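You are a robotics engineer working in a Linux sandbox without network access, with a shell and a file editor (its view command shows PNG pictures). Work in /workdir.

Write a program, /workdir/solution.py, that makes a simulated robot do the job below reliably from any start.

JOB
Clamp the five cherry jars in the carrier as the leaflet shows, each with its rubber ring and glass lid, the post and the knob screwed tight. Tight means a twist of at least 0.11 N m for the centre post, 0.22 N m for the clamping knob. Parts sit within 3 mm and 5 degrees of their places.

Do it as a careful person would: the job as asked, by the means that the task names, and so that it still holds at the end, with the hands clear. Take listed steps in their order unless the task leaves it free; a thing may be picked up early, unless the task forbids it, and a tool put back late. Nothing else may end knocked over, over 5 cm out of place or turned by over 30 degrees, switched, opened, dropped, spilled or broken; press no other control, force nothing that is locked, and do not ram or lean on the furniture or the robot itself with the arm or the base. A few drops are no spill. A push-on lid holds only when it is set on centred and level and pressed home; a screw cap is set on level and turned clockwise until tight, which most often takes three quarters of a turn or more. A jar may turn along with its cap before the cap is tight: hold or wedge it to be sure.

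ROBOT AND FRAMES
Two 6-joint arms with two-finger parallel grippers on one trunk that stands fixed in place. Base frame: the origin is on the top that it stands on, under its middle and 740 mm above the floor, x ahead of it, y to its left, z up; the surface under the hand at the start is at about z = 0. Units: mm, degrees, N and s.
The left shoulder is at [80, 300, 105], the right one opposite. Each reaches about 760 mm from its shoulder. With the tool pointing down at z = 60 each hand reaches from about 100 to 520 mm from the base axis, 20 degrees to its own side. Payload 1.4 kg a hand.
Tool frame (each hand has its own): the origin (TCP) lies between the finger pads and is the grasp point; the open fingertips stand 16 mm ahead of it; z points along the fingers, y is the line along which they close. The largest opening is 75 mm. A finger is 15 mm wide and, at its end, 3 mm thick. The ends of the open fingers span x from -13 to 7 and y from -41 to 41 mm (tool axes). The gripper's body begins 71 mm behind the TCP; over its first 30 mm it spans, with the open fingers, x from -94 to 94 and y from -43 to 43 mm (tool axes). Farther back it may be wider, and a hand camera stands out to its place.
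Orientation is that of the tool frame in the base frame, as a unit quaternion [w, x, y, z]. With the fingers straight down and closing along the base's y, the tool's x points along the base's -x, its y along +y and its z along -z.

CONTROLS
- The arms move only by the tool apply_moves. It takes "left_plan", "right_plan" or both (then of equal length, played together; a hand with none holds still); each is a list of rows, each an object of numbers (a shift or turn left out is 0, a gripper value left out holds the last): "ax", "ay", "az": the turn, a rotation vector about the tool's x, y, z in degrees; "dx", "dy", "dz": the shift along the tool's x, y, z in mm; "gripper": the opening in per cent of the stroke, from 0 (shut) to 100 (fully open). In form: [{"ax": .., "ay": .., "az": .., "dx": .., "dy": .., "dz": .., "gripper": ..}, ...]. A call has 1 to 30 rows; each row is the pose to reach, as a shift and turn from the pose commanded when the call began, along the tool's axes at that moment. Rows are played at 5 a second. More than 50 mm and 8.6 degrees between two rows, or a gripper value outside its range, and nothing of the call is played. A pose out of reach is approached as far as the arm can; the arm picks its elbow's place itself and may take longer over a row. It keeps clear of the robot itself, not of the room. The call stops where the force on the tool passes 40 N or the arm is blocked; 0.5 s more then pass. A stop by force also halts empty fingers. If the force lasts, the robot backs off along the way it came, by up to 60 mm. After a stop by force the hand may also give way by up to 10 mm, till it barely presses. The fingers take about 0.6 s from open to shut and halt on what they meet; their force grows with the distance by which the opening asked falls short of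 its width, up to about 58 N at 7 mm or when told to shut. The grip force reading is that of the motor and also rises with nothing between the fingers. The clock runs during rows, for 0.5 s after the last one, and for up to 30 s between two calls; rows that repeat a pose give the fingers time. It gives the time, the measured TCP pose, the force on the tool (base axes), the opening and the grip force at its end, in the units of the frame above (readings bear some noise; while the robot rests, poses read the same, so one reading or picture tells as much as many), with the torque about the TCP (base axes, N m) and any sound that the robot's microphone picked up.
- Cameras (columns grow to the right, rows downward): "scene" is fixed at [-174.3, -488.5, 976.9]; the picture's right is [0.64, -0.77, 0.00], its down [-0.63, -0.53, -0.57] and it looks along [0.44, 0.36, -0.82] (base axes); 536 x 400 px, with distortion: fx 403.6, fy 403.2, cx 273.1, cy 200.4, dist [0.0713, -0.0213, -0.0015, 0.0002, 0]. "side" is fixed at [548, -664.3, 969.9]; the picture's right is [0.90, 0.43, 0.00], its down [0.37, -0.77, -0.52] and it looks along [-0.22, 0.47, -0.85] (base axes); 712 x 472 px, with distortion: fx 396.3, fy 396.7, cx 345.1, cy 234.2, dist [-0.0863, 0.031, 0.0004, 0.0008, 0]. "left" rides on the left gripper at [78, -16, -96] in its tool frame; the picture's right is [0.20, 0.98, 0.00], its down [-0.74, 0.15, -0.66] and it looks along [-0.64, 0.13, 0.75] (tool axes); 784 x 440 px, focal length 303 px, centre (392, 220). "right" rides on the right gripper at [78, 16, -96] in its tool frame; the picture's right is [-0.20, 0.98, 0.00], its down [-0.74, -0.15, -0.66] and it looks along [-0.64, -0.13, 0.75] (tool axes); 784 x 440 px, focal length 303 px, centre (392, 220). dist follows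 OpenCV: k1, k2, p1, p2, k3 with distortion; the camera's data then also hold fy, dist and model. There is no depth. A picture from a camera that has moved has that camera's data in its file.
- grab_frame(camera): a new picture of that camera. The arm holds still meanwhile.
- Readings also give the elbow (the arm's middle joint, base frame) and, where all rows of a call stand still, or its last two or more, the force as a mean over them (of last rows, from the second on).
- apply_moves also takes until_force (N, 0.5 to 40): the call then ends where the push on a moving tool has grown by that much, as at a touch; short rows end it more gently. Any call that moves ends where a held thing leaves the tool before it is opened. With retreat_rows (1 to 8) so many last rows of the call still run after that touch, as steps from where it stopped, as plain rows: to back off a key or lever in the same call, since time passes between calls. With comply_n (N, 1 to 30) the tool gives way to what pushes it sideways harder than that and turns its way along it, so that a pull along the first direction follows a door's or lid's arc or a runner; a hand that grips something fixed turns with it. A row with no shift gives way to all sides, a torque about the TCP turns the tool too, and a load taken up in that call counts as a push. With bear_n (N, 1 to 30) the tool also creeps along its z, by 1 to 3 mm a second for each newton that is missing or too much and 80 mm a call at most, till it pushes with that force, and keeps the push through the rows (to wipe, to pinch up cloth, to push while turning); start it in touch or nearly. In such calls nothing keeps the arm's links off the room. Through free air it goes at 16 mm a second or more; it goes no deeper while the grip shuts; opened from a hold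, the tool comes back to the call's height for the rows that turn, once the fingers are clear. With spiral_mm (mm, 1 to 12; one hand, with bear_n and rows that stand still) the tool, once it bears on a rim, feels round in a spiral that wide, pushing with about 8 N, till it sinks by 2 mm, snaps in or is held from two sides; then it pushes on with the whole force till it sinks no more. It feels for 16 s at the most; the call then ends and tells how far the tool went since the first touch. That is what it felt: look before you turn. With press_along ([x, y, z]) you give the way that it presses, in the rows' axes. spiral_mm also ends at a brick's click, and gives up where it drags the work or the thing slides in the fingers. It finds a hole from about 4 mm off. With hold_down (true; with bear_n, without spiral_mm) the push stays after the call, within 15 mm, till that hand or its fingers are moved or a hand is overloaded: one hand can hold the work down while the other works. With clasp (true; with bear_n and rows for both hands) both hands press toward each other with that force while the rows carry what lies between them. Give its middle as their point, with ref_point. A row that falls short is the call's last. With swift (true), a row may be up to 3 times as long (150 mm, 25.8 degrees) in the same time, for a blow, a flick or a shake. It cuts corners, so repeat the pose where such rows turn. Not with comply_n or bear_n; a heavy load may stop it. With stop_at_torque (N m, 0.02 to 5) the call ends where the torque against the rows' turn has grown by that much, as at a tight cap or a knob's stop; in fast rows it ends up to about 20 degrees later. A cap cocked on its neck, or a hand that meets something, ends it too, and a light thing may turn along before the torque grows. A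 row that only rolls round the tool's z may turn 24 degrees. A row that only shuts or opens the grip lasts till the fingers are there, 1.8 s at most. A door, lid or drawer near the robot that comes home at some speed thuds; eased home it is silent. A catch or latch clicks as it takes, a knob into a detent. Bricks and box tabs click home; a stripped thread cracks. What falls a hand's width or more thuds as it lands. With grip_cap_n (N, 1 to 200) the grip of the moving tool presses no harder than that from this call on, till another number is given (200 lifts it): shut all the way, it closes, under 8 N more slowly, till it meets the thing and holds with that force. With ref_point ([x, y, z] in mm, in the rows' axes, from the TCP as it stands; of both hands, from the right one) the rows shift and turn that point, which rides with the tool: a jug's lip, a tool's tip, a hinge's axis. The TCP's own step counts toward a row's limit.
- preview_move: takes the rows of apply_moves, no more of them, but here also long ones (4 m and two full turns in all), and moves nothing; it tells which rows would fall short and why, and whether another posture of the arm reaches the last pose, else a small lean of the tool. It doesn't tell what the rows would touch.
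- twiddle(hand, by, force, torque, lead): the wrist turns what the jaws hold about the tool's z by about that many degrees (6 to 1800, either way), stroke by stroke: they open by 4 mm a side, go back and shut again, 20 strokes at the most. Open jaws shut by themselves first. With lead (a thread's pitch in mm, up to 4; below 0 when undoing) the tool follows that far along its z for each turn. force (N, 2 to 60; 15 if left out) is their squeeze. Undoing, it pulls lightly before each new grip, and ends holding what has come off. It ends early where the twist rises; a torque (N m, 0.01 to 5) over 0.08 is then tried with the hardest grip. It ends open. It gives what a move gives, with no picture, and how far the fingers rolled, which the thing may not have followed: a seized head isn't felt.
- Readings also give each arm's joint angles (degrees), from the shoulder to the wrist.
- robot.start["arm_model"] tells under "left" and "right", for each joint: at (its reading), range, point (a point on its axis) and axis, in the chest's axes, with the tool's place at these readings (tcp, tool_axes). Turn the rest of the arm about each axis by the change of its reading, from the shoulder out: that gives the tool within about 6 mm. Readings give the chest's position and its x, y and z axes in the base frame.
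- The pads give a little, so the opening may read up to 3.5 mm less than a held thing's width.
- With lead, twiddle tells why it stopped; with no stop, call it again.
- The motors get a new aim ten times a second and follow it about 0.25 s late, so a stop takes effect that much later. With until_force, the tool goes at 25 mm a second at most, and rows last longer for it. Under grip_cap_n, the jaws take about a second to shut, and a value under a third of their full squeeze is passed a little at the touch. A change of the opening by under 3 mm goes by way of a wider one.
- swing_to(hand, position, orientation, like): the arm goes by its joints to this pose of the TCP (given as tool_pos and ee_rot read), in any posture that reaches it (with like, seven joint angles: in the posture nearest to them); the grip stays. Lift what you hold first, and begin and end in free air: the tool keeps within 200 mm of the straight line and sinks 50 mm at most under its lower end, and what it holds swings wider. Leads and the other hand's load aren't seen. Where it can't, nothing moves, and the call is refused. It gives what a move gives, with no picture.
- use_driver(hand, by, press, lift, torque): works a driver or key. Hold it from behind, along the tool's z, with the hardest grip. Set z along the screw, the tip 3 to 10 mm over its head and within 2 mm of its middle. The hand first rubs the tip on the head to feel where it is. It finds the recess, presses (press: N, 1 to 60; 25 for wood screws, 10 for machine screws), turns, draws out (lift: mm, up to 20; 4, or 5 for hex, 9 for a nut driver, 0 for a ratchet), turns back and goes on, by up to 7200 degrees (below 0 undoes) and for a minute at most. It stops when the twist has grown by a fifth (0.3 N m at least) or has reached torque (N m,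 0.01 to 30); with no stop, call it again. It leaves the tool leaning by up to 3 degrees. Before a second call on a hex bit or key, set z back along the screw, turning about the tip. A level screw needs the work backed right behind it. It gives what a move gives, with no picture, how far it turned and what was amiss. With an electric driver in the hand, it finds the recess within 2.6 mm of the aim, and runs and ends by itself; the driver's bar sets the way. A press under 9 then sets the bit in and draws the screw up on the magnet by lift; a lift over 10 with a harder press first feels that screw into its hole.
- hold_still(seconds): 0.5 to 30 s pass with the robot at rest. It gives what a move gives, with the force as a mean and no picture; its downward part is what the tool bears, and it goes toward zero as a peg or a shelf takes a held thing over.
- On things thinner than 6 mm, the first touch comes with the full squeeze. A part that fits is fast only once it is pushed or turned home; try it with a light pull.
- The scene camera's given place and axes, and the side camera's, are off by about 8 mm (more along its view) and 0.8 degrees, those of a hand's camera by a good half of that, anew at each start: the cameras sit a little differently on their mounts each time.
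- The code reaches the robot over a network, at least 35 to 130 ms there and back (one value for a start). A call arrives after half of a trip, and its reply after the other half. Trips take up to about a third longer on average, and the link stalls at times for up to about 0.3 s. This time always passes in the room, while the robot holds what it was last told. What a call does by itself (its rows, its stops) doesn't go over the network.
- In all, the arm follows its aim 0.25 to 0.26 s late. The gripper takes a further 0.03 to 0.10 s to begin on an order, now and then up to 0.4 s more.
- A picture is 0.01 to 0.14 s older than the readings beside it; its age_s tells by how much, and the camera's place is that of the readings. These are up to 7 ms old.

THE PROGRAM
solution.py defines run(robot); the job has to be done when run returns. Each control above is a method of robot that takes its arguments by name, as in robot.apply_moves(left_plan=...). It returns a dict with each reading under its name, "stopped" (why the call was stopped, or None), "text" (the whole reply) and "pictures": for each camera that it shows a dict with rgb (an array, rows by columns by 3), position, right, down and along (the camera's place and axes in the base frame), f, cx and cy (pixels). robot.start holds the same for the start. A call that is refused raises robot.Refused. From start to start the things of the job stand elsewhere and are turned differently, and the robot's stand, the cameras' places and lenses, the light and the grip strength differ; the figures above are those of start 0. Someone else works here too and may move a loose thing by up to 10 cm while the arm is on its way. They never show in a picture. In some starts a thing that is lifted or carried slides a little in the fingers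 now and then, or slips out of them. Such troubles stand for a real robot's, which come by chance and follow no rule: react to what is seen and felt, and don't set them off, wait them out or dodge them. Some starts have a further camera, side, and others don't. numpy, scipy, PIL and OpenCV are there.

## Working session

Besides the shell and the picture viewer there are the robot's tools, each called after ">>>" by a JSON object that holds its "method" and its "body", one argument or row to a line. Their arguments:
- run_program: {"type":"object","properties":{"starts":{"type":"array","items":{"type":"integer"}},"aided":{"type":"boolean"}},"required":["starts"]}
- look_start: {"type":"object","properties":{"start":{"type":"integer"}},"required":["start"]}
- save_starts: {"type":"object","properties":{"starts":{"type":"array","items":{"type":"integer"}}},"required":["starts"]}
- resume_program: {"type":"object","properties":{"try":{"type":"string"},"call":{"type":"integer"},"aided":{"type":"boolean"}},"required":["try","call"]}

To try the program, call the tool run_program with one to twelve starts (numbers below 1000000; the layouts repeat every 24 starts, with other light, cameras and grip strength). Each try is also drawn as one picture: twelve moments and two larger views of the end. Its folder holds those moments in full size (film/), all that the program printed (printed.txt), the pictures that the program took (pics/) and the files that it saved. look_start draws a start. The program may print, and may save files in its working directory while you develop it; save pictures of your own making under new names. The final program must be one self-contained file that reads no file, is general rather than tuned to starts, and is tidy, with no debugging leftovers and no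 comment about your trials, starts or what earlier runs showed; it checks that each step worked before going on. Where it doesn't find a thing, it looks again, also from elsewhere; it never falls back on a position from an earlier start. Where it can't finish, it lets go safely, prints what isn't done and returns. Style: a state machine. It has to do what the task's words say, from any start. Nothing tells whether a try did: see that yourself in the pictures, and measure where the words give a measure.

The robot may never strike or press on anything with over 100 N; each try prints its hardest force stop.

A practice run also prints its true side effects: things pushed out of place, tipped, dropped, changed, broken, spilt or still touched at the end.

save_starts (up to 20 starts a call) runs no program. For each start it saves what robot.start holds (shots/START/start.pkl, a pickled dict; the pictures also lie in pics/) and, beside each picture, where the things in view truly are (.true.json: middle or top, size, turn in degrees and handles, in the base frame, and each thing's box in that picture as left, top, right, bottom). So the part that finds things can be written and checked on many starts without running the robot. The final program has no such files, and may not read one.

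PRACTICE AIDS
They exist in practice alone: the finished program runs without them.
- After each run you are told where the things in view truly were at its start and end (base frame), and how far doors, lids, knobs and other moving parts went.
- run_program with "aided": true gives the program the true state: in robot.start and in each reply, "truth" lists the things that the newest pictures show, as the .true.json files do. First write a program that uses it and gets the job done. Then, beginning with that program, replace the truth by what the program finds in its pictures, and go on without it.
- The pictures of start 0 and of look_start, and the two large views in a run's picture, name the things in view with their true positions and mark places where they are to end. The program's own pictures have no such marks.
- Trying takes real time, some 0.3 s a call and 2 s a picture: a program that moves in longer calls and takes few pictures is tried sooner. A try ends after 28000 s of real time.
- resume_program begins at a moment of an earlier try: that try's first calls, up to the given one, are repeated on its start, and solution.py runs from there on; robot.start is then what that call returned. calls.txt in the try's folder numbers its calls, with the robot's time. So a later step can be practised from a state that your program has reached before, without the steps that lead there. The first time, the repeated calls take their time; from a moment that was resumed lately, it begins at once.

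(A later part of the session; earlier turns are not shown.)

```bash
cd /workdir && cat src/d_picture.py src/e_belief.py
```

```text
# ---------------------------------------------------------------- pictures and outline fitting

FOCAL, CENTRE, SIZE = 303.2, np.array([391.5, 219.5]), np.array([784, 440])
MIRROR = np.diag([1., -1., 1., 1.])


def project(points):
    return points[..., :2] / np.maximum(points[..., 2:], 1) * FOCAL + CENTRE


def rays_of(pixels):
    return np.c_[(pixels - CENTRE) / FOCAL, np.ones(len(pixels))]


def sample(image, pixels):
    pixels = pixels.astype(np.float32)
    return cv2.remap(image, pixels[..., 0], pixels[..., 1], cv2.INTER_LINEAR)


def blurred(image, sigma):
    return cv2.GaussianBlur(image, (0, 0), sigma)


def ramp(x, zero, one):
    return np.clip((x - zero) / (one - zero), 0, 1)


# How much a pixel looks like each kind, from its log redness, blueness and lightness against the table's.
COLOURS = {
    "ring": lambda red, blue, light: ramp(red, .25, .85) * ramp(blue, -.1, -.28),
    "jar": lambda red, blue, light: ramp(red, .04, .36) * ramp(light, -.15, -.6) * ramp(blue, -.24, -.13),
    "lid": lambda red, blue, light: ramp(red, -.01, -.27) * ramp(blue, .25, .08),
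    "star": lambda red, blue, light: ramp(blue, .05, .68),
    "washer": lambda red, blue, light: ramp(blue, -.07, -.48) * ramp(red, .5, .35),
    "knob": lambda red, blue, light: ramp(light, -.5, -1.7) * ramp(np.abs(red), .45, .28) * ramp(blue, .4, .2),
    "stand": lambda red, blue, light: ramp(red, .03, .19) * ramp(red, .45, .3) * ramp(blue, 0, -.1) * ramp(blue, -.45, -.3),
}


class Picture:
    """A hand camera's picture, with the maps that outlines are matched against."""

    def __init__(self, rgb, table_tint=None):
        self.smooth = blurred(rgb.astype(np.float32), .7)
        log = np.log(self.smooth + 6)
        red, blue, light = log[..., 0] - log[..., 1], log[..., 2] - log[..., 1], log.mean(2)
        bright = light > np.percentile(light, 40)
        self.tint = np.array([np.median(red[bright]), np.median(blue[bright])])
        tint = self.tint if table_tint is None else table_tint.astype(np.float32)
        self.colour = red - tint[0], blue - tint[1], light - np.median(light[bright])
        self.hidden = np.zeros(light.shape, bool)
        root = blurred(np.log(self.smooth + 40), .6)
        gx, gy = cv2.Scharr(root, -1, 1, 0) / 32, cv2.Scharr(root, -1, 0, 1) / 32
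        energy = (gx ** 2 + gy ** 2).mean(2)
        floor = 5 * np.percentile(energy, 35) + 3e-5
        self.maps = {("edges", 0): np.dstack([(gx ** 2 - gy ** 2).mean(2), 2 * (gx * gy).mean(2)])
                     / (energy + floor)[..., None]}

    def map(self, kind, blur=0):
        """Likeness to a kind's colour, or for "edges" the doubled direction of the edges."""
        if (kind, blur) not in self.maps:
            self.maps[kind, blur] = blurred(self.map(kind), blur) if blur else COLOURS[kind](*self.colour)
        return self.maps[kind, blur]

    def shows(self, points):
        """Which points (camera frame) lie in the picture and beside the fingers."""
        pixels = project(points)
        inside = (points[:, 2] > 20) & (np.abs(pixels - CENTRE) < SIZE / 2 - 5).all(1)
        column, row = np.clip(pixels, 0, SIZE - 1).astype(int).T
        return inside & ~self.hidden[row, column]


class Outline:
    """The visible edge points of a kind at pose T in the camera frame; others are (kind, pose) that may hide it."""

    def __init__(self, picture, kind, T, others=()):
        self.picture, self.kind, self.T = picture, kind, T
        solids, eye = SOLIDS[kind], inv(T)[:3, 3]
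        edges = [solid.edges(eye) for solid in solids]
        points, tangents = (np.vstack(part) for part in zip(*edges))
        veiled = np.repeat([isinstance(solid, Filling) for solid in solids], [len(edge[0]) for edge in edges])
        index = np.flatnonzero(first_hit(solids, eye, points - eye) > 1 - .6 / norm(points - eye))
        whole = len(index)
        index = index[picture.shows(apply(T, points[index]))]
        for other, pose in others:
            rays = apply(T, points[index]) @ pose[:3, :3]
            index = index[first_hit(SOLIDS[other], inv(pose)[:3, 3], rays) > 1]
        self.share = len(index) / max(whole, 1)
        pixels = project(apply(T, points[index]))
        along = project(apply(T, points[index] + .1 * tangents[index])) - pixels
        normals = along[:, ::-1] * [1, -1] / (norm(along)[:, None] + 1e-9)
        behind, ahead = (np.isfinite(first_hit(solids, eye, rays_of(pixels + k * normals) @ T[:3, :3])) for k in (-.4, .4))
        normals[ahead & ~behind] *= -1
        keep = (behind != ahead) | ~veiled[index]
        self.index, self.points, self.pixels, self.normals = index[keep], points[index[keep]], pixels[keep], normals[keep]
        self.coloured = (behind != ahead)[keep] & (kind in COLOURS)
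        # From close by, the cherries look pale through a jar's thick foot.
        self.colourful = ramp(norm(eye), 210, 300) if kind == "jar" else 1

    def moved(self, steps, every=1):
        """Pixels of the points under each of several small steps (shift and turn in the thing's axes)."""
        points = self.points[::every]
        return project(apply(self.T, points + steps[:, None, :3] + np.cross(np.radians(steps[:, None, 3:]), points)))

    def edge_support(self, pixels, blur, every):
        normals = self.normals[::every]
        doubled = np.c_[normals[:, 0] ** 2 - normals[:, 1] ** 2, 2 * normals.prod(1)]
        return (sample(self.picture.map("edges", blur), pixels) * doubled).sum(2).mean(1)

    def support(self, pixels, blur, every=1):
        """How well the picture bears out the outline at these pixels: (edge, colour) between 0 and 1."""
        normals, coloured = self.normals[::every], self.coloured[::every]
        edge = self.edge_support(pixels, blur, every)
        if not coloured.any():
            return edge, edge
        likeness, reach = self.picture.map(self.kind, blur), max(blur, 2.) * normals[coloured]
        pixels = pixels[:, coloured]
        return edge, (sample(likeness, pixels - reach) - sample(likeness, pixels + reach)).mean(1)

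    def offsets(self, reach):
        """Distance along each normal to the picture's edge, and whether there is one."""
        steps = np.arange(-reach - 2, reach + 2.01, .5)
        line = self.pixels[:, None] + steps[:, None] * self.normals[:, None]
        along = (self.normals[:, ::-1] * [1, -1])[:, None]
        profile = sum(sample(self.picture.smooth, line + k * along) for k in (-1, 0, 1)) / 3
        slope = norm(profile[:, 2:] - profile[:, :-2])
        before, here, after = slope[:, 2:-4], slope[:, 3:-3], slope[:, 4:-2]
        merit = np.sqrt(here) * (here >= before) * (here >= after) * (here > 4) * np.exp(-.5 * (steps[4:-4] / reach) ** 2)
        if self.coloured.any():
            likeness = sample(self.picture.map(self.kind), line)
            fall = likeness[:, :-8] - likeness[:, 8:] + likeness[:, 2:-6] - likeness[:, 6:-2]
            merit = np.where(self.coloured[:, None], merit * np.where(fall > .25, fall, 0), merit)
        best = np.arange(len(merit)), merit.argmax(1)
        bend = np.minimum(before[best] - 2 * here[best] + after[best], -1e-6)
        return steps[4:-4][best[1]] + .25 * np.clip((before[best] - after[best]) / bend, -2, 2), merit[best] > 0

    def jacobian(self):
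        """Pixels that each point moves along its normal for a small step."""
        depth = apply(self.T, self.points)[:, 2:]
        push = np.c_[self.normals * FOCAL, -((self.pixels - CENTRE) * self.normals).sum(1)] / depth @ self.T[:3, :3]
        return np.c_[push, np.radians(np.cross(self.points, push))]


def root_of(covariance):
    values, vectors = np.linalg.eigh(covariance)
    return vectors * np.sqrt(np.maximum(values, 0))


def search(outline, root, seed):
    """Coarse to fine sampling for the best step; steps are root @ (standard normal draws).

    Seed 0 starts widely; any other starts narrowly, from the best of many draws.
    """
    rng = np.random.default_rng(seed)
    every = len(outline.points) // 120 + 1
    mean, spread = np.zeros(6), 1.3 * np.eye(6)
    if seed:
        draws = rng.normal(size=(3000, 6)) @ spread
        edge = outline.edge_support(outline.moved(draws @ root.T, every), 1, every)
        mean, spread = draws[edge.argmax()], .08 * spread
    for _ in range(9):
        draws = mean + rng.normal(size=(300, 6)) @ spread.T
        pixels = outline.moved(draws @ root.T, every)
        scatter = np.sqrt(pixels.var(0).mean())
        if scatter < .6:
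            break
        blur = int(2 ** np.clip(np.round(np.log2(scatter / 2.5)), 0, 3))
        edge, colour = outline.support(pixels, blur, every)
        elite = draws[np.argsort(.002 * norm(draws) ** 2 - edge - colour * outline.colourful)[:16]]
        mean = (elite[:4].mean(0) + elite.mean(0)) / 2
        spread = root_of(.8 * np.cov(elite.T) + .12 * spread @ spread.T)
    return root @ mean


class Fit:
    """Pose of a kind in a picture, from a guess T and its covariance in the thing's axes.

    step leads from T to the pose found; information and pull state what the picture alone says about the step.
    """

    EDGE_NOISE, COMMON_NOISE = .5, np.array([.2, .2, .3])

    def __init__(self, picture, kind, T, covariance, others=(), seed=0):
        self.edge = self.colour = self.surprise = self.agreement = 0.
        self.outline = Outline(picture, kind, T, others)
        if not self.in_view:
            return
        root = root_of(covariance)
        self.step = search(self.outline, root, seed)
        for reach in (3., 2.5, 2., 1.5, 1.5):
            self.outline = Outline(picture, kind, T @ pose_of(self.step), others)
            if not self.in_view:
                return
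            self.refine(root, reach)
        self.edge, self.colour = (score[0] for score in self.outline.support(self.outline.pixels[None], 0))
        self.colour = max(self.colour, .15 * (1 - self.outline.colourful))

    @property
    def quality(self):
        return min(self.edge, self.colour)

    @property
    def score(self):
        return self.edge + self.agreement - .01 * self.surprise ** 2 if self.in_view else 0.

    @property
    def in_view(self):
        return len(self.outline.points) > 20 and self.outline.share > .2

    @property
    def good(self):
        return self.edge > .45 and self.colour > .1 and self.agreement > .3 and self.surprise < 10 * self.agreement

    @property
    def absent(self):
        return self.outline.share > .6 and len(self.outline.points) > 20 and min(self.edge / .4, self.colour / .07) < 1

    def refine(self, root, reach):
        """One robust Gauss-Newton step; a common shift and swell of the outline are allowed for."""
        outline = self.outline
        offsets, found = outline.offsets(reach)
        own = outline.jacobian()
        vague = VAGUE.get(outline.kind, 1)
        J = np.c_[own, np.c_[outline.normals, outline.coloured] * self.COMMON_NOISE * vague]
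        wanted, miss = offsets + own @ self.step, offsets
        spacing = np.median(norm(np.diff(outline.pixels, axis=0)))
        for _ in range(3):
            weight = found * min(spacing / 5, 1) / (vague * self.EDGE_NOISE * (1 + (miss / (.6 * reach)) ** 2)) ** 2
            H, g = J.T @ (J * weight[:, None]), J.T @ (weight * wanted)
            common = np.linalg.inv(H[6:, 6:] + np.eye(3))
            self.information = H[:6, :6] - H[:6, 6:] @ common @ H[6:, :6]
            self.pull = g[:6] - H[:6, 6:] @ common @ g[6:]
            draw = np.linalg.solve(np.eye(6) + root.T @ self.information @ root, root.T @ self.pull)
            self.step = root @ draw
            miss = wanted - J @ np.r_[self.step, common @ (g[6:] - H[6:, :6] @ self.step)]
        self.surprise = norm(draw)
        self.agreement = np.mean(found & (np.abs(miss) < .7))


# ---------------------------------------------------------------- the hand's own fingers in its camera

FINGER_RIM = np.array([[5.29, 24.3, -59.53], [6.79, 22.54, -48.18], [6.62, 7.36, -11.44], [6.45, 2.75, 15.26],
                       [6.94, -.05, 15.62], [-4.44, -.04, 15.76], [-17.15, 0., 1.76], [-40.16, 1.53, -23.67],
                       [-50.96, 2.27, -35.73]])
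FINGER_ROOT = np.array([[7, 0, -72], [7, 25, -72], [-94, 0, -60], [-94, 25, -60], [-70, 0, -48]])
PALM = np.array([[x, y, z] for x in (-94, 9) for y in (-62, 62) for z in (-66, -90)])


def nominal_mount(hand):
    return CAMERA if hand == "right" else MIRROR @ CAMERA @ np.diag([-1., 1., 1., 1.])


def finger_mask(mount, gap):
    """The pixels that the hand covers in its own camera."""
    mask = np.zeros(SIZE[::-1], np.uint8)
    finger = np.vstack([FINGER_RIM, FINGER_ROOT]) + [0, gap / 2, 0]
    for part in (finger[2:8], finger[[0, 1, 2, 7, 8, 9, 10, 11, 12, 13]], PALM):
        for side in (1, -1):
            pixels = project(apply(inv(mount), part * [1, side, 1]))
            cv2.fillConvexPoly(mask, cv2.convexHull(np.round(pixels).astype(np.int32)), 1)
    return cv2.dilate(mask, np.ones((9, 9), np.uint8)) > 0


def find_mount(hand, images, gap):
    """Where the camera truly sits on the hand, from the outline of the open fingers."""
    grey = np.mean([np.log(blurred(rgb.mean(2, np.float32), .7) + 20) for rgb in images], 0)
    rim = FINGER_RIM + [0, gap / 2, 0]
    lines = [segment(*(rim[i:i + 2] * [1, side, 1])[::side], 2.2) for side in (1, -1) for i in range(1, len(rim) - 1)]
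    points, tangents = (np.vstack(part) for part in zip(*lines))

    def pixels(mounts, along=0.):
        return project(apply(inv(mounts), points + along * tangents))

    nominal = nominal_mount(hand)
    along = pixels(nominal, .01) - pixels(nominal)
    normals = along[:, ::-1] * [-1, 1] / norm(along)[:, None]
    mounts = shift(*np.reshape(np.meshgrid(*[np.arange(-16, 16.1, 1.5)] * 3), (3, -1))) @ nominal
    soft, at = blurred(grey, 1.5), pixels(mounts)
    contrast = (sample(soft, at + 3 * normals) - sample(soft, at - 3 * normals)).mean(1)
    error = difference(mounts[contrast.argmax()], nominal)
    prior = np.diag(1 / np.array([6, 6, 6, .35, .35, .35]) ** 2)
    for reach in (6, 4, 3, 2, 2, 2):
        at = pixels(nudged(nominal, error))
        steps = np.arange(-reach - 1, reach + 1.01, .25)
        profile = np.exp(sample(grey, at[:, None] + steps[:, None] * normals[:, None]))
        slope = profile[:, 4:] - profile[:, :-4]
        peak = np.maximum(slope - .8 * slope.max(1, keepdims=True), 0) + 1e-9
        offsets = peak @ steps[2:-2] / peak.sum(1)
        J = np.stack([((pixels(nudged(nominal, error + .01 * d)) - at) * normals).sum(1) / .01 for d in np.eye(6)], 1)
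        weight = (slope.max(1) > 12) / (.3 * (1 + (3 * offsets / reach) ** 2)) ** 2
        error += np.linalg.solve(J.T @ (J * weight[:, None]) + prior, J.T @ (weight * offsets) - prior @ error)
    return nudged(nominal, error)


# ---------------------------------------------------------------- what is believed about arms and things

class Belief:
    """Kalman filter over small errors. Each owner has some slots and takes its corrections itself."""

    def __init__(self):
        self.covariance = np.zeros((0, 0))
        self.owners = []

    def enrol(self, owner, count):
        self.owners.append(owner)
        self.covariance = np.pad(self.covariance, (0, count))
        return np.arange(len(self.covariance) - count, len(self.covariance))

    def dismiss(self, owner):
        self.owners.remove(owner)
        self.covariance = np.delete(np.delete(self.covariance, owner.slots, 0), owner.slots, 1)
        for other in self.owners:
            other.slots = other.slots - len(owner.slots) * (other.slots[0] > owner.slots[0])

    def age(self, slots, keep, noise):
        """Keep so much of the old errors in these slots and add new ones."""
        self.covariance[slots] *= keep
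        self.covariance[:, slots] *= keep
        self.covariance[np.ix_(slots, slots)] += noise

    def spread(self, A):
        return A @ self.covariance @ A.T

    def update(self, A, information, pull):
        cross = self.covariance @ A.T
        gain = cross @ np.linalg.inv(np.eye(len(A)) + information @ A @ cross)
        self.covariance -= gain @ information @ cross.T
        self.covariance = (self.covariance + self.covariance.T) / 2
        correction = gain @ pull
        for owner in self.owners:
            owner.correct(correction[owner.slots])


class Arm:
    """Where a tool truly is, given its motors' readings."""

    # Joint zeros, joint gains, sag under weight, shift and tilt of the base, shift of the tool, and a passing rest.
    ZERO, GAIN, SAG, BASE, TOOL, REST = (slice(6 * i, 6 * i + 6) for i in range(6))
    MEAN = np.array([0, .45, .5, .5, 0, 0, 0, 0, 0, 0, -.3, 0, 0, 0, 0, 0, 0, 0,
                     3, 0, -.5, 0, -.9, 0, 0, 0, 0, 0, 0, 0, 0, 0, 0, 0, 0, 0])
    SIGMA = np.array([.6, .6, .7, 2.2, 2, 2.2, .15, .3, .3, .3, .3, .2, 0, .5, .5, 1, 1.5, 0,
                      12, 8, 2.5, .25, .4, 0, .7, .7, .9, .15, .15, .1, .7, .7, .7, .22, .22, .18])
    USUAL = np.array([0., 24.7, 75., 80., 0., 0.])

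    def __init__(self, belief, hand):
        self.belief, self.hand, self.errors = belief, hand, self.MEAN.astype(float)
        self.slots = belief.enrol(self, len(self.MEAN))
        self.q, self.gap, self.bears, self.held = self.USUAL, 75., 0., None
        self.mount, self.tints, self.barred = nominal_mount(hand), [], np.zeros((0, 6))
        self.usual_levers = self.levers(self.USUAL)
        belief.age(self.slots, 0, np.diag(self.SIGMA ** 2))

    def trust_usual_posture(self):
        """The readings are about right for the TCP's place in the usual posture."""
        read = forward(self.hand, self.USUAL)
        A = (adjoint(shift(*-read[:3, 3])) @ self.jacobian(self.USUAL))[:3]
        self.belief.update(A, np.eye(3) / 2.5 ** 2, (read - self.true_pose(self.USUAL))[:3, 3] / 2.5 ** 2)

    def correct(self, correction):
        self.errors = self.errors + correction

    def axes(self, q):
        """Direction of each joint's axis, a point on it, and the tool's pose."""
        frames = links(self.hand, q)
        directions = [sign * frame[..., :3, axis] for frame, axis, sign
                      in zip(frames, (Z, Y, Y, Y, X, Z), (1, 1, 1, 1, -1, -1))]
        return np.stack(directions, -2), np.stack([frame[..., :3, 3] for frame in frames[:6]], -2), frames[6]

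    def levers(self, q):
        """Lever of the hand's weight about each joint, in units of 300 mm."""
        directions, origins, tool = self.axes(q)
        return np.cross(apply(tool, np.array([[-40., 0., -90.]])) - origins, directions)[..., 2] / 300

    def terms(self, q):
        return np.ones_like(q), np.radians(q - self.USUAL), self.levers(q) - self.usual_levers

    def joint_errors(self, q):
        return sum(term * self.errors[part] for term, part in zip(self.terms(q), (self.ZERO, self.GAIN, self.SAG)))

    def outer_errors(self):
        """Small poses before and after the chain of joints."""
        base = shift(*base_of(self.hand))
        return base @ pose_of(self.errors[self.BASE]) @ inv(base), pose_of(self.errors[self.TOOL] + self.errors[self.REST])

    def true_links(self, q):
        before, after = self.outer_errors()
        frames = [before @ frame for frame in links(self.hand, q + self.joint_errors(q))]
        return frames[:6] + [frames[6] @ after]

    def true_pose(self, q):
        return self.true_links(q)[6]

    def joints_for(self, T):
        """The readings at which the tool truly is at T."""
        before, after = self.outer_errors()
        q = inverse(self.hand, inv(before) @ T @ inv(after))
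        return q - self.joint_errors(q - self.errors[self.ZERO])

    @property
    def pose(self):
        return self.true_pose(self.q)

    @property
    def camera(self):
        return self.pose @ self.mount

    def jacobian(self, q=None):
        q = self.q if q is None else q
        directions, origins, tool = self.axes(q)
        turns = np.c_[np.radians(np.cross(origins, directions)), directions].T
        J = np.zeros((6, len(self.belief.covariance)))
        J[:, self.slots] = np.hstack([turns * term for term in self.terms(q)]
                                     + [adjoint(shift(*base_of(self.hand))), adjoint(tool), adjoint(tool)])
        return J

    def moved_to(self, q):
        keep = np.exp(-norm(q - self.q) / 20 - .02)
        self.errors[self.REST] *= keep
        self.belief.age(self.slots[self.REST], keep, np.diag((1 - keep ** 2) * self.SIGMA[self.REST] ** 2))
        self.q = q


class Thing:
    """A part or other object; its pose is kept in the frame of what carries it (None for the table)."""

    def __init__(self, belief, kind, pose, sigma, parent=None):
        self.belief, self.kind = belief, kind
        self.slots = belief.enrol(self, 6)
        self.credit, self.tumbles = 0., 0
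        self.seen = self.strayed = self.placed = False
        self.put(pose, sigma, parent)

    def put(self, local, sigma, parent=None, fallen=False):
        """Start afresh at a pose in the parent's frame; sigma is along the parent's axes.

        A fallen thing is one that may lie anyhow and on anything.
        """
        self.local, self.parent, self.fallen = local, parent, fallen
        self.belief.age(self.slots, 0, self.noise(sigma))

    def noise(self, sigma):
        A = np.kron(np.eye(2), self.local[:3, :3].T)
        return A @ np.diag(np.square(sigma)) @ A.T

    def loosen(self, sigma):
        self.belief.age(self.slots, 1, self.noise(sigma))

    def correct(self, correction):
        self.local = self.local @ pose_of(correction)

    @property
    def pose(self):
        return self.local if self.parent is None else self.parent.pose @ self.local

    @property
    def at(self):
        return self.pose[:3, 3]

    @property
    def lost(self):
        return self.fallen and self.credit < .5

    def jacobian(self):
        J = np.zeros((6, len(self.belief.covariance))) if self.parent is None else self.parent.jacobian()
        J[:, self.slots] += adjoint(self.pose)
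        return J
```

```bash
cd /workdir && cat src/f_scene.py src/f_tfallen.py
```

```text
# ---------------------------------------------------------------- finding and following things in pictures

TABLE_STEP, TABLE_CORNER, TABLE_SIZE = 2.5, np.array([-120., -900.]), (370, 720)

# Per kind: height at which it shows best from above, inner and outer radius there, radius that tells its turn.
FOOTPRINTS = {"carrier": (22, 28, 34, POCKET_RADIUS), "ring": (2, 23, 29, 33), "lid": (9, 0, 27, 0),
              "star": (6, 0, 22, 45), "jar": (45, 0, 24, 0), "washer": (7, 0, 12, 0), "knob": (17, 0, 17, 0),
              "stand": (10, 0, 26, 0)}
# Spots on a ring's tab, beside and beyond it, and last on the ring's wall, with their weights.
TAB_SPOTS = np.array([[x, y, 1.5, 1 / 9] for x in (31, 33, 35) for y in (-4, 0, 4)]
                     + [[x, y, 1.5, -1 / 6] for x, y in ((32, -8), (35, -8), (32, 8), (35, 8), (42, -3), (42, 3))]
                     + [[25.75, 0, 3, 0]])


def flat(xy, yaw=0.):
    """Sigma of a thing that stays level on what it stands on."""
    return [xy, xy, 0, 0, 0, yaw]


def from_above(image, camera, height):
    """The image laid onto a level plane, with x along its columns and y along its rows."""
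    plane = inv(camera)[:3] @ np.array([[TABLE_STEP, 0, TABLE_CORNER[0]], [0, TABLE_STEP, TABLE_CORNER[1]],
                                        [0, 0, height], [0, 0, 1]])
    lens = np.array([[FOCAL, 0, CENTRE[0]], [0, FOCAL, CENTRE[1]], [0, 0, 1]])
    laid = cv2.warpPerspective(image, lens @ plane, TABLE_SIZE, flags=cv2.INTER_LINEAR | cv2.WARP_INVERSE_MAP)
    depth = plane[2, 0] * np.arange(TABLE_SIZE[0]) + plane[2, 1] * np.arange(TABLE_SIZE[1])[:, None] + plane[2, 2]
    return laid * ((depth > 40) & (depth < 640))


def band(inner, outer):
    """Averaging kernel over a circular band, and the direction of each of its cells."""
    reach = int(outer / TABLE_STEP) + 1
    y, x = np.mgrid[-reach:reach + 1, -reach:reach + 1] * TABLE_STEP
    cells = (np.hypot(x, y) >= inner) & (np.hypot(x, y) <= outer)
    return cells / cells.sum(), np.arctan2(y, x)


def candidates(picture, camera, kind, floor):
    """Poses at which the picture suggests a thing of this kind standing on that level, best first."""
    height, inner, outer, turn_radius = FOOTPRINTS[kind]
    kernel, direction = band(inner, outer)
    yaws = np.arange(0, PERIOD[kind], 4.) if turn_radius else np.zeros(1)
    spokes = polar(turn_radius / TABLE_STEP, yaws[:, None] + np.arange(0, 360, PERIOD[kind] or 360)).transpose(1, 2, 0)
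    if kind == "carrier":
        laid = from_above(np.log(picture.smooth.mean(2) + 40), camera, floor + height)
        gx, gy = cv2.Scharr(laid, -1, 1, 0) / 32, cv2.Scharr(laid, -1, 0, 1) / 32
        energy = gx ** 2 + gy ** 2 + 3e-4
        laid = (cv2.filter2D((gx ** 2 - gy ** 2) / energy, -1, kernel * np.cos(2 * direction))
                + cv2.filter2D(2 * gx * gy / energy, -1, kernel * np.sin(2 * direction)))
        laid = cv2.dilate(laid, np.ones((3, 3), np.uint8))
        response = np.max([np.mean([np.roll(laid, -np.round(spoke[::-1]).astype(int), (0, 1)) for spoke in five], 0)
                           for five in spokes], 0)
    else:
        laid = from_above(picture.map(kind) * ~picture.hidden, camera, floor + height)
        response = cv2.filter2D(laid, -1, kernel) - cv2.filter2D(laid, -1, band(outer + 5, outer + 12)[0])
    response = blurred(response, 1)
    peaks = np.argwhere((response == cv2.dilate(response, np.ones((17, 17), np.uint8))) & (response > .2))
    for row, column in sorted(peaks, key=lambda peak: -response[tuple(peak)])[:2 + 2 * COUNT[kind]]:
        yaw = yaws[sample(laid, spokes + [column, row]).sum(1).argmax()]
        yield upright([*(TABLE_CORNER + TABLE_STEP * np.array([column, row])), floor], yaw)


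LEAFLET_LEAN, LEAFLET_STEP = 29.5, 4.
# The leaflet's drawings: across, up, radius, darkness.
LEAFLET_BLOTS = [(-101, 52, 37, .5), (101, 52, 34, 1), (-152, 130, 28, .4), (-50, 133, 29, .6), (50, 112, 18, .6),
                 (152, 112, 16, .5), (150, 145, 11, 1.5), (-152, 222, 31, .6), (-52, 212, 23, .4), (50, 220, 28, .4),
                 (150, 220, 28, .3)] + [(across, 289, 9, .6) for across in range(-190, 90, 14)]


def find_leaflet(views):
    """Pose of the leaflet's lower edge, from (picture, camera pose) pairs."""
    up, across = np.mgrid[0:308:LEAFLET_STEP, -212:213:LEAFLET_STEP]
    pattern = np.max([darkness * (np.hypot(across - a, up - b) < radius) for a, b, radius, darkness in LEAFLET_BLOTS], 0)
    pattern = blurred(pattern.astype(np.float32), 1)
    pattern -= blurred(pattern, 6)
    maps = []
    for picture, camera in views:
        light, shown = np.clip(picture.colour[2], -1.5, .3), (~picture.hidden).astype(np.float32)
        maps.append((np.dstack([blurred(light, 1), shown]), inv(camera)))
    lens = np.array([[FOCAL, 0, CENTRE[0]], [0, FOCAL, CENTRE[1]], [0, 0, 1]])
    grid = np.array([[0, 0, 0], [-LEAFLET_STEP, 0, 720], [0, LEAFLET_STEP, 0], [0, 0, 1]])

    def best_at(x, yaw):
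        frame, total = upright([x, 0, 0], yaw), 0
        for image, view in maps:
            plane = view[:3] @ frame @ turn(Y, LEAFLET_LEAN) @ grid
            laid = cv2.warpPerspective(image, lens @ plane, (361, len(up)), flags=cv2.INTER_LINEAR | cv2.WARP_INVERSE_MAP)
            shown = (laid[..., 1] > .99) & (plane[2, 0] * np.arange(361) + plane[2, 1] * up[:, :1] / LEAFLET_STEP + plane[2, 2] > 60)
            shown = shown.astype(np.float32)
            total += shown * np.clip(blurred(laid[..., 0] * shown, 6) / (blurred(shown, 6) + 1e-6) - laid[..., 0], -.3, .3)
        scores = cv2.matchTemplate(total, pattern, cv2.TM_CCORR)[0]
        return scores.max() * (1 - .01 * abs(yaw)), x, yaw, frame @ shift(y=720 - 212 - LEAFLET_STEP * scores.argmax())
    best = max((best_at(x, 0) for x in range(400, 760, 12)), key=lambda hit: hit[0])
    for step in (2, 1):
        best = max((best_at(best[1] + 4 * step * i, best[2] + 2 * step * j) for i in (-1, 0, 1) for j in (-1, 0, 1)), key=lambda hit: hit[0])
    return best[3]


def to_easel(leaflet, points):
    """Distance, or a little less, from points to the wedge that the leaflet stands as."""
    x, y, z = np.moveaxis(apply(inv(leaflet), points), -1, 0)
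    sine, cosine = polar(1, LEAFLET_LEAN)[::-1]
    return np.maximum.reduce([z * sine - x * cosine - 4, np.abs(y) - 216, z - 275, x - 260])


class Scene:
    """The arms and things as far as the hand cameras have shown them."""

    def __init__(self):
        self.belief = Belief()
        self.arms = {hand: Arm(self.belief, hand) for hand in SIDE}
        for arm in self.arms.values():
            arm.trust_usual_posture()
        self.things, self.leaflet, self.rack = [], None, np.zeros((0, 4))

    def all(self, kind):
        return [thing for thing in self.things if thing.kind == kind]

    def one(self, kind):
        return next(iter(self.all(kind)), None)

    def wall(self):
        """How far ahead there is room for certain."""
        return max([690.] + [thing.at[0] + 45 for thing in self.things])

    def add(self, kind, pose, sigma, parent=None):
        self.things.append(Thing(self.belief, kind, pose, sigma, parent))
        return self.things[-1]

    def forget(self, thing):
        for child in [other for other in self.things if other.parent is thing]:
            self.forget(child)
        self.things.remove(thing)
        self.belief.dismiss(thing)

    def picture_of(self, arm, rgb):
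        picture = Picture(rgb, np.median(arm.tints, 0) if arm.tints else None)
        picture.hidden = finger_mask(arm.mount, arm.gap)
        return picture

    def link(self, arm, thing):
        """Matrix from the filter's errors to the step of a thing against the arm's camera."""
        return adjoint(inv(thing.pose)) @ (thing.jacobian() - arm.jacobian())

    def fit(self, camera, picture, kind, pose, covariance, skip=None, seed=0):
        view = inv(camera)
        T = view @ pose
        middle, size = apply(T, np.array([[0, 0, HEIGHT[kind] / 2]]))[0], np.hypot(RADIUS[kind], HEIGHT[kind] / 2)
        others = []
        for other in self.things:
            if other is not skip and other.credit > .5:
                place = view @ other.pose
                centre = apply(place, np.array([[0, 0, HEIGHT[other.kind] / 2]]))[0]
                reach = np.hypot(RADIUS[other.kind], HEIGHT[other.kind] / 2)
                along = np.clip(centre @ middle / (middle @ middle), 0, 1)
                if norm(centre - along * middle) < reach + size * along:
                    others.append((other.kind, place))
        return Fit(picture, kind, T, covariance, others, seed)

    def accept(self, arm, thing, fit):
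        self.belief.update(self.link(arm, thing), fit.information, fit.pull)
        thing.credit = min(max(thing.credit, 0) + 2 * fit.quality * fit.outline.share, 4)
        thing.seen = True
        if thing.kind == "ring":
            self.find_tab(arm, fit.outline.picture, thing)

    def find_tab(self, arm, picture, ring):
        """Turn a ring to where the picture shows its tab; in the hand it can have turned only a little."""
        angles = np.arange(-25., 26) if ring is arm.held else np.arange(-180., 180)
        points = apply(inv(arm.camera) @ ring.pose @ turn(Z, angles), TAB_SPOTS[:, :3])
        shown = picture.shows(points.reshape(-1, 3)).reshape(len(angles), -1).all(1)
        red, blue = (sample(colour, project(points)) for colour in picture.colour[:2])
        wall = max(np.percentile(red[:, -1], 70), .75)
        scores = ramp(red, .6 * wall, .9 * wall) * ramp(blue, -.1, -.28) @ TAB_SPOTS[:, 3] * shown
        best = angles[scores.argmax()]
        if scores.max() > max(.65, scores[np.abs(wrap(angles - best)) > 25].max(initial=0) + .25):
            angle = best + np.average(wrap(angles - best), weights=np.maximum(scores - .75 * scores.max(), 0))
            if abs(angle) > 2.5:
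                ring.local = ring.local @ turn(Z, angle)
                ring.loosen(flat(0, 2))

    def measure(self, arm, picture, thing, doubt=None):
        """Fit a thing where it is expected, or within doubt (a covariance) of there if that fits clearly better."""
        covariance = self.belief.spread(self.link(arm, thing))
        fit = self.fit(arm.camera, picture, thing.kind, thing.pose, covariance, thing)
        if doubt is not None and fit.in_view:
            rivals = [self.fit(arm.camera, picture, thing.kind, thing.pose, covariance + doubt, thing, seed) for seed in range(8)]
            rival = max(rivals, key=lambda rival: rival.score * rival.good)
            if rival.good and rival.score > fit.score + .22:
                self.belief.age(thing.slots, 1, doubt)
                fit, thing.strayed = rival, norm(rival.step * [1, 1, 1, .6, .6, 0]) > 1.5
        if fit.good:
            self.accept(arm, thing, fit)
        elif fit.absent:
            thing.credit = min(thing.credit, 2 if doubt is None else 0) - 200 / max(norm(fit.outline.T[:3, 3]), 200)

    def follow(self, arm, picture, doubts={}):
        """Measure all known things in the picture, the ones that show best first."""
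        distance = {thing: norm(thing.at - arm.camera[:3, 3]) for thing in self.things}
        for thing in sorted(self.things, key=lambda thing: (distance[thing] - RADIUS[thing.kind]) * TRICKY.get(thing.kind, 1)):
            thing.seen = thing.strayed = False
            if (shows_well(arm.camera, thing.at) or distance[thing] < 200) and not thing.lost:
                self.measure(arm, picture, thing, doubts.get(thing))

    def sight(self, arm, picture, kind):
        """Guess and fit for each thing of a kind that stands loose in the picture and was not seen there yet."""
        floors = [0.] if kind != "ring" else [RACK_HEIGHT] if self.leaflet is None else [RACK_HEIGHT, 0.]
        for floor in floors:
            for pose in candidates(picture, arm.camera, kind, floor):
                taken = any(thing.seen and overlap(kind, pose, thing) for thing in self.things)
                if not taken and self.possible(arm, pose[:3, 3]):
                    doubt = np.add(flat(7 if kind == "jar" else 4, 4 * bool(PERIOD[kind])), [0, 0, 4, 1, 1, 0])
                    stale = next((thing for thing in self.all(kind) if overlap(kind, pose, thing)), None)
                    fit = self.fit(arm.camera, picture, kind, pose, np.diag(doubt ** 2), stale)
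                    if fit.good and fit.outline.share > .5:
                        yield pose, fit

    def discover(self, arm, picture, kinds):
        """Add the things of these kinds that the picture shows and that are not known yet."""
        for kind in kinds:
            for pose, fit in self.sight(arm, picture, kind):
                self.accept(arm, self.add(kind, pose, unplaced(kind)), fit)

    def missed(self, kind):
        """The loose things of a kind that the pictures no longer bear out."""
        return [thing for thing in self.all(kind)
                if thing.credit < .5 and not (thing.seen or thing.placed or isinstance(thing.parent, Arm))]

    def refind(self, arm, picture):
        """Take what stands in a new place for the nearest thing of its kind that is missed."""
        for kind in FOOTPRINTS:
            known = self.all(kind)
            if len(known) >= COUNT[kind] and not self.missed(kind) or any(thing.lost for thing in known):
                continue
            for pose, fit in self.sight(arm, picture, kind):
                there = [thing for thing in self.all(kind) if overlap(kind, pose, thing)]
                if not there and len(self.all(kind)) < COUNT[kind]:
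                    there = [self.add(kind, pose, unplaced(kind))]
                thing = min(there or self.missed(kind), key=lambda thing: norm(thing.at - pose[:3, 3]), default=None)
                if thing and not (thing.placed or thing.fallen or thing is arm.held):
                    self.move(thing, pose)
                    self.accept(arm, thing, fit)

    def move(self, thing, pose):
        """Put a thing elsewhere on the table; what it carries is taken to have turned as little as may be."""
        change = yaw_of(pose) - yaw_of(thing.pose)
        for child in [other for other in self.things if other.parent is thing]:
            child.local = turn(Z, wrap(change, PERIOD[thing.kind] or 1) - change) @ child.local
        thing.put(pose, unplaced(thing.kind))

    def possible(self, arm, point):
        """Whether a place is within reach, in good view, and clear of the robot's feet and the leaflet."""
        reach = min(norm((point - base_of(hand))[:2]) for hand in SIDE)
        ray = np.linspace(arm.camera[:3, 3], point, 30)
        return (70 < reach < 720 and norm(point[:2]) > 65 and shows_well(arm.camera, point)
                and (self.leaflet is None or to_easel(self.leaflet, ray).min() > 0))

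    def prune(self, spare=0):
        """Forget the loose things that are least borne out where they overlap others or are too many."""
        kept = []
        for thing in sorted(self.things, key=lambda thing: (thing.parent is None, -thing.credit)):
            many = sum(other.kind == thing.kind for other in kept) >= COUNT[thing.kind] + spare * (thing.credit > 0)
            clash = any(overlap(thing.kind, thing.pose, other) for other in kept if other.parent is None)
            if thing.parent is None and (many or clash):
                self.forget(thing)
            else:
                kept.append(thing)

    def survey(self, shots):
        """Build the scene from (arm, joint angles, image): find the things, then measure them all afresh."""
        start = self.belief.covariance.copy()
        for arm in self.arms.values():
            images = [rgb for owner, _, rgb in shots if owner is arm]
            arm.tints, arm.mount = [Picture(rgb).tint for rgb in images], find_mount(arm.hand, images, arm.gap)
        for arm, q, rgb in shots:
            arm.moved_to(q)
            picture = self.picture_of(arm, rgb)
            self.follow(arm, picture)
            self.discover(arm, picture, FOOTPRINTS)
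            self.prune(spare=3)
        self.leaflet = find_leaflet((self.picture_of(arm, rgb), arm.true_pose(q) @ arm.mount) for arm, q, rgb in shots)
        for thing in [thing for thing in self.things if to_easel(self.leaflet, thing.at[None])[0] < -10]:
            self.forget(thing)
        self.prune(spare=1)
        self.belief.covariance = np.pad(start / 2, (0, len(self.belief.covariance) - len(start)))
        for thing in self.things:
            thing.put(thing.local, flat(8, 3 * bool(PERIOD[thing.kind])))
            thing.credit = min(thing.credit, .6)
        for arm, q, rgb in shots:
            arm.moved_to(q)
            self.follow(arm, self.picture_of(arm, rgb))
        self.prune()
        rings = np.array(sorted((ring.at for ring in self.all("ring")), key=lambda at: at[1]))
        if len(rings) > 1:
            along = (rings[-1] - rings[0]) / norm(rings[-1] - rings[0])
            self.rack = np.array([[*at[:2], 17, RACK_HEIGHT]
                                  for at in segment(rings[0] - 30 * along, rings[-1] + 30 * along, 10)[0]])


def unplaced(kind):
    return np.add(flat(50, 30 * bool(PERIOD[kind])), [0, 0, .1, .05, .05, 0])


def shows_well(camera, point):
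    """Whether a place is near enough, and seen steeply enough, to be measured."""
    ray = point - camera[:3, 3]
    return norm(ray) < 540 and -ray[2] > .3 * norm(ray) and ray @ camera[:3, 2] > 0


def overlap(kind, pose, thing):
    """Whether a thing of this kind at this pose would stand in another one's place."""
    radii = [min(RADIUS[k], 30) if k == "star" else RADIUS[k] for k in (kind, thing.kind)]
    return norm((pose[:3, 3] - thing.at)[:2]) < .8 * sum(radii) and thing.at[2] < 40


# ---------------------------------------------------------------- finding a thing that has fallen

REVERSIBLE = ("ring", "lid", "washer")
ASKEW = 4.5


class Shot(NamedTuple):
    arm: Arm
    gap: float
    camera: np.ndarray
    rgb: np.ndarray


class View(NamedTuple):
    """A picture, its camera's pose, and its maps (edges and colour) of what no known thing accounts for."""
    picture: Picture
    camera: np.ndarray
    maps: np.ndarray


def view_for(scene, thing, shot):
    picture, view = scene.picture_of(shot.arm, shot.rgb), inv(shot.camera)
    picture.hidden = finger_mask(shot.arm.mount, shot.gap)
    known = picture.hidden.astype(np.uint8)
    lookalikes = [apply(other.pose, skin(other.kind) * 1.1) for other in scene.all(thing.kind)
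                  if other is not thing and other.credit > .5]
    if thing.kind == "post":
        lookalikes += [np.c_[column[:2] + polar(30, np.arange(0, 360, 45)).T, np.full(8, 8)] for column in scene.rack]
        lookalikes += [apply(scene.leaflet @ turn(Y, LEAFLET_LEAN) @ shift(0, y, z), np.array([[0, i, j] for i in (-35, 35) for j in (-35, 35)]))
                       for y in range(-190, 191, 63) for z in range(25, 300, 63)]
    for points in lookalikes:
        if apply(view, points)[:, 2].min() > 20:
            cv2.fillConvexPoly(known, cv2.convexHull(project(apply(view, points)).astype(np.int32)), 1)
    edges = picture.map("edges") * (1 - known[..., None])
    if thing.kind not in COLOURS:
        return View(picture, shot.camera, np.dstack([edges, 0 * known]))
    colour = picture.map(thing.kind) * (1 - known)
    return View(picture, shot.camera, np.dstack([edges * cv2.dilate(colour, np.ones((7, 7)))[..., None], colour]))


def probes(kind):
    """A sample of a kind's edge points as seen from along its x, and their tangents."""
    if kind == "post":
        edges = [segment([0, side * radius, low], [0, side * radius, high], 2)
                 for side in (1, -1) for radius, low, high in ((9.9, 0, 79), (3.65, 79, 124))]
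        edges += [segment([0, -9, z], [0, 9, z], 2) for z in (0, 79)]
    else:
        edges = [solid.edges(np.array([1e3, 0, 0])) for solid in SOLIDS[kind]]
    points, tangents = (np.vstack(part) for part in zip(*edges))
    chosen = np.linspace(0, len(points) - 1, 48).astype(int)
    return points[chosen], tangents[chosen]


def guesses(thing, view, rng, count=8000):
    """Poses near where the thing was lost that have one of their edges along an edge in the picture."""
    kind, (points, tangents), eye = thing.kind, probes(thing.kind), view.camera[:3, 3]
    edges = blurred(view.maps[..., :2], 1 if kind in COLOURS else 3)
    telling = norm(edges).ravel().astype(float) ** 3 + 1e-12
    rows, columns = np.unravel_index(rng.choice(telling.size, 10 * count, p=telling / telling.sum()), SIZE[::-1])
    pixels, along = np.c_[columns, rows], polar(1, bearing(edges[rows, columns]) / 2 + 90).T
    rays, onward = (rays_of(at) @ view.camera[:3, :3].T for at in (pixels, pixels + along))
    heights = rng.uniform(0, 1, len(rays)) ** 1.5 * 130
    spots = eye + rays * ((eye[2] - heights) / np.maximum(-rays[:, 2], .01))[:, None]
    near = np.flatnonzero(norm((spots - thing.at)[:, :2]) < rng.uniform(100, 240, len(spots)))[:3 * count]
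    spots, planes, probe = spots[near], np.cross(rays, onward)[near], rng.integers(len(points), size=len(near))
    tilts = rng.uniform(*((72, 108) if kind == "post" else (0, 180)), len(near)) * (rng.random(len(near)) > .2)
    leaning = turn(Y, tilts) @ turn(Z, rng.uniform(0, 360, len(near)))
    edge = (leaning[:, :3, :3] @ tangents[probe, :, None])[..., 0]
    cosines = -planes[:, 2] * edge[:, 2] / (norm(planes[:, :2]) * norm(edge[:, :2]) + 1e-12)
    yaws = bearing(planes) - bearing(edge) + np.degrees(np.arccos(np.clip(cosines, -1, 1))) * rng.choice((-1, 1), len(near))
    poses = shift(*spots.T) @ turn(Z, yaws) @ leaning @ shift(*-points[probe].T)
    lowest = apply(poses, points)[..., 2].min(1)
    return poses[(lowest > -5) & (lowest < (30 if kind == "post" else 130))][:count]


def rating(kind, poses, views, blur):
    """How well edges and colour bear out each pose; nothing can lie under the table's top."""
    points, tangents = probes(kind)
    total = np.minimum(apply(poses, points)[..., 2].min(1) + 3, 0)
    for view in views:
        T = inv(view.camera) @ poses
        if kind not in ("ring", "star"):
            T = T @ turn(Z, bearing(inv(T)[:, :3, 3]))
        pixels = project(apply(T, points))
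        x, y = np.moveaxis(project(apply(T, points + tangents)) - pixels, -1, 0)
        straight, skew, colour = np.moveaxis(sample(blurred(view.maps, blur), pixels), -1, 0)
        total += ((straight * (y * y - x * x) - 2 * skew * x * y) / (x * x + y * y + 1e-6) + colour / 2).mean(1)
    return total


def likely_poses(thing, views):
    """The few best poses, bred from many guesses in ever finer steps."""
    rng, kind = np.random.default_rng(0), thing.kind
    poses = np.vstack([guesses(thing, view, rng) for view in views])
    if len(poses) < 6:
        return []
    ratings = np.hstack([rating(kind, part, views, 4) for part in np.array_split(poses, 6)])
    middle, scale = shift(z=HEIGHT[kind] / 2), np.repeat([1, 75 / max(RADIUS[kind], HEIGHT[kind] / 2)], 3)
    for keep, size in ((500, 6), (300, 5), (150, 4), (80, 3), (40, 2.2), (20, 1.6), (10, 1.2)):
        steps = rng.normal(size=(24, 6)) * rng.uniform(.2, 1, (24, 1)) * size * scale
        steps = middle @ np.array([np.eye(4), *map(pose_of, steps)]) @ inv(middle)
        poses = poses[np.argsort(-ratings)]
        cells = np.round((poses @ middle)[:, :3, 3] / (20 if kind == "post" else 3))
        broods = poses[np.sort(np.unique(cells, axis=0, return_index=True)[1])[:keep], None] @ steps
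        table = rating(kind, broods.reshape(-1, 4, 4), views, size / 1.5).reshape(broods.shape[:2])
        poses, ratings = broods[np.arange(len(broods)), table.argmax(1)], table.max(1)
    return list(poses)


def polished(scene, thing, pose, views):
    """Score and pose after fitting a guess to all views together; two at least must bear it out."""
    sigma = np.array([2.5, 2.5, 2.5, 4, 4, 15 if thing.kind == "post" else 4])
    for strict in (False, thing.kind not in COLOURS):
        fits = [scene.fit(view.camera, view.picture, thing.kind, pose, np.diag(sigma ** 2), thing) for view in views]
        fits = [fit for fit in fits if fit.in_view and fit.good and fit.agreement > .6 * strict]
        if len(fits) < 2:
            return 0, pose
        information = sum((fit.information for fit in fits), np.diag(1 / sigma ** 2))
        pose = pose @ pose_of(np.linalg.solve(information, sum(fit.pull for fit in fits)))
    return sum(fit.score * np.sqrt(fit.outline.share) for fit in fits), pose


def locate(scene, thing, shots):
    """Find a thing that may lie anyhow from several shots, and tell whether that worked."""
    kind, views = thing.kind, [view_for(scene, thing, shot) for shot in shots]
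    poses = likely_poses(thing, views)
    if kind in FOOTPRINTS:
        poses += [pose for view in views[-2:] for pose in candidates(view.picture, view.camera, kind, 0)]
    rivals = [other.at for other in scene.all(kind) if other is not thing and other.credit > .5]
    poses = [pose for pose in poses if to_easel(scene.leaflet, pose[None, :3, 3])[0] > 5
             and all(norm(at - pose[:3, 3]) > 25 for at in rivals)]
    score, pose = max((polished(scene, thing, pose, views) for pose in poses), key=lambda hit: hit[0], default=(0, None))
    if not score:
        return False
    if kind in REVERSIBLE and tilt_of(pose) > 90:
        pose = pose @ shift(z=HEIGHT[kind]) @ turn(X, 180)
    if tilt_of(pose) > ASKEW or pose[2, 3] > 4:
        thing.put(pose, [2.5, 2.5, 2.5, 4, 4, 4], fallen=True)
    else:
        thing.put(upright([*pose[:2, 3], 0], yaw_of(pose)), flat(3, 5 * bool(PERIOD[kind])))
    thing.credit = 2
    return True
```

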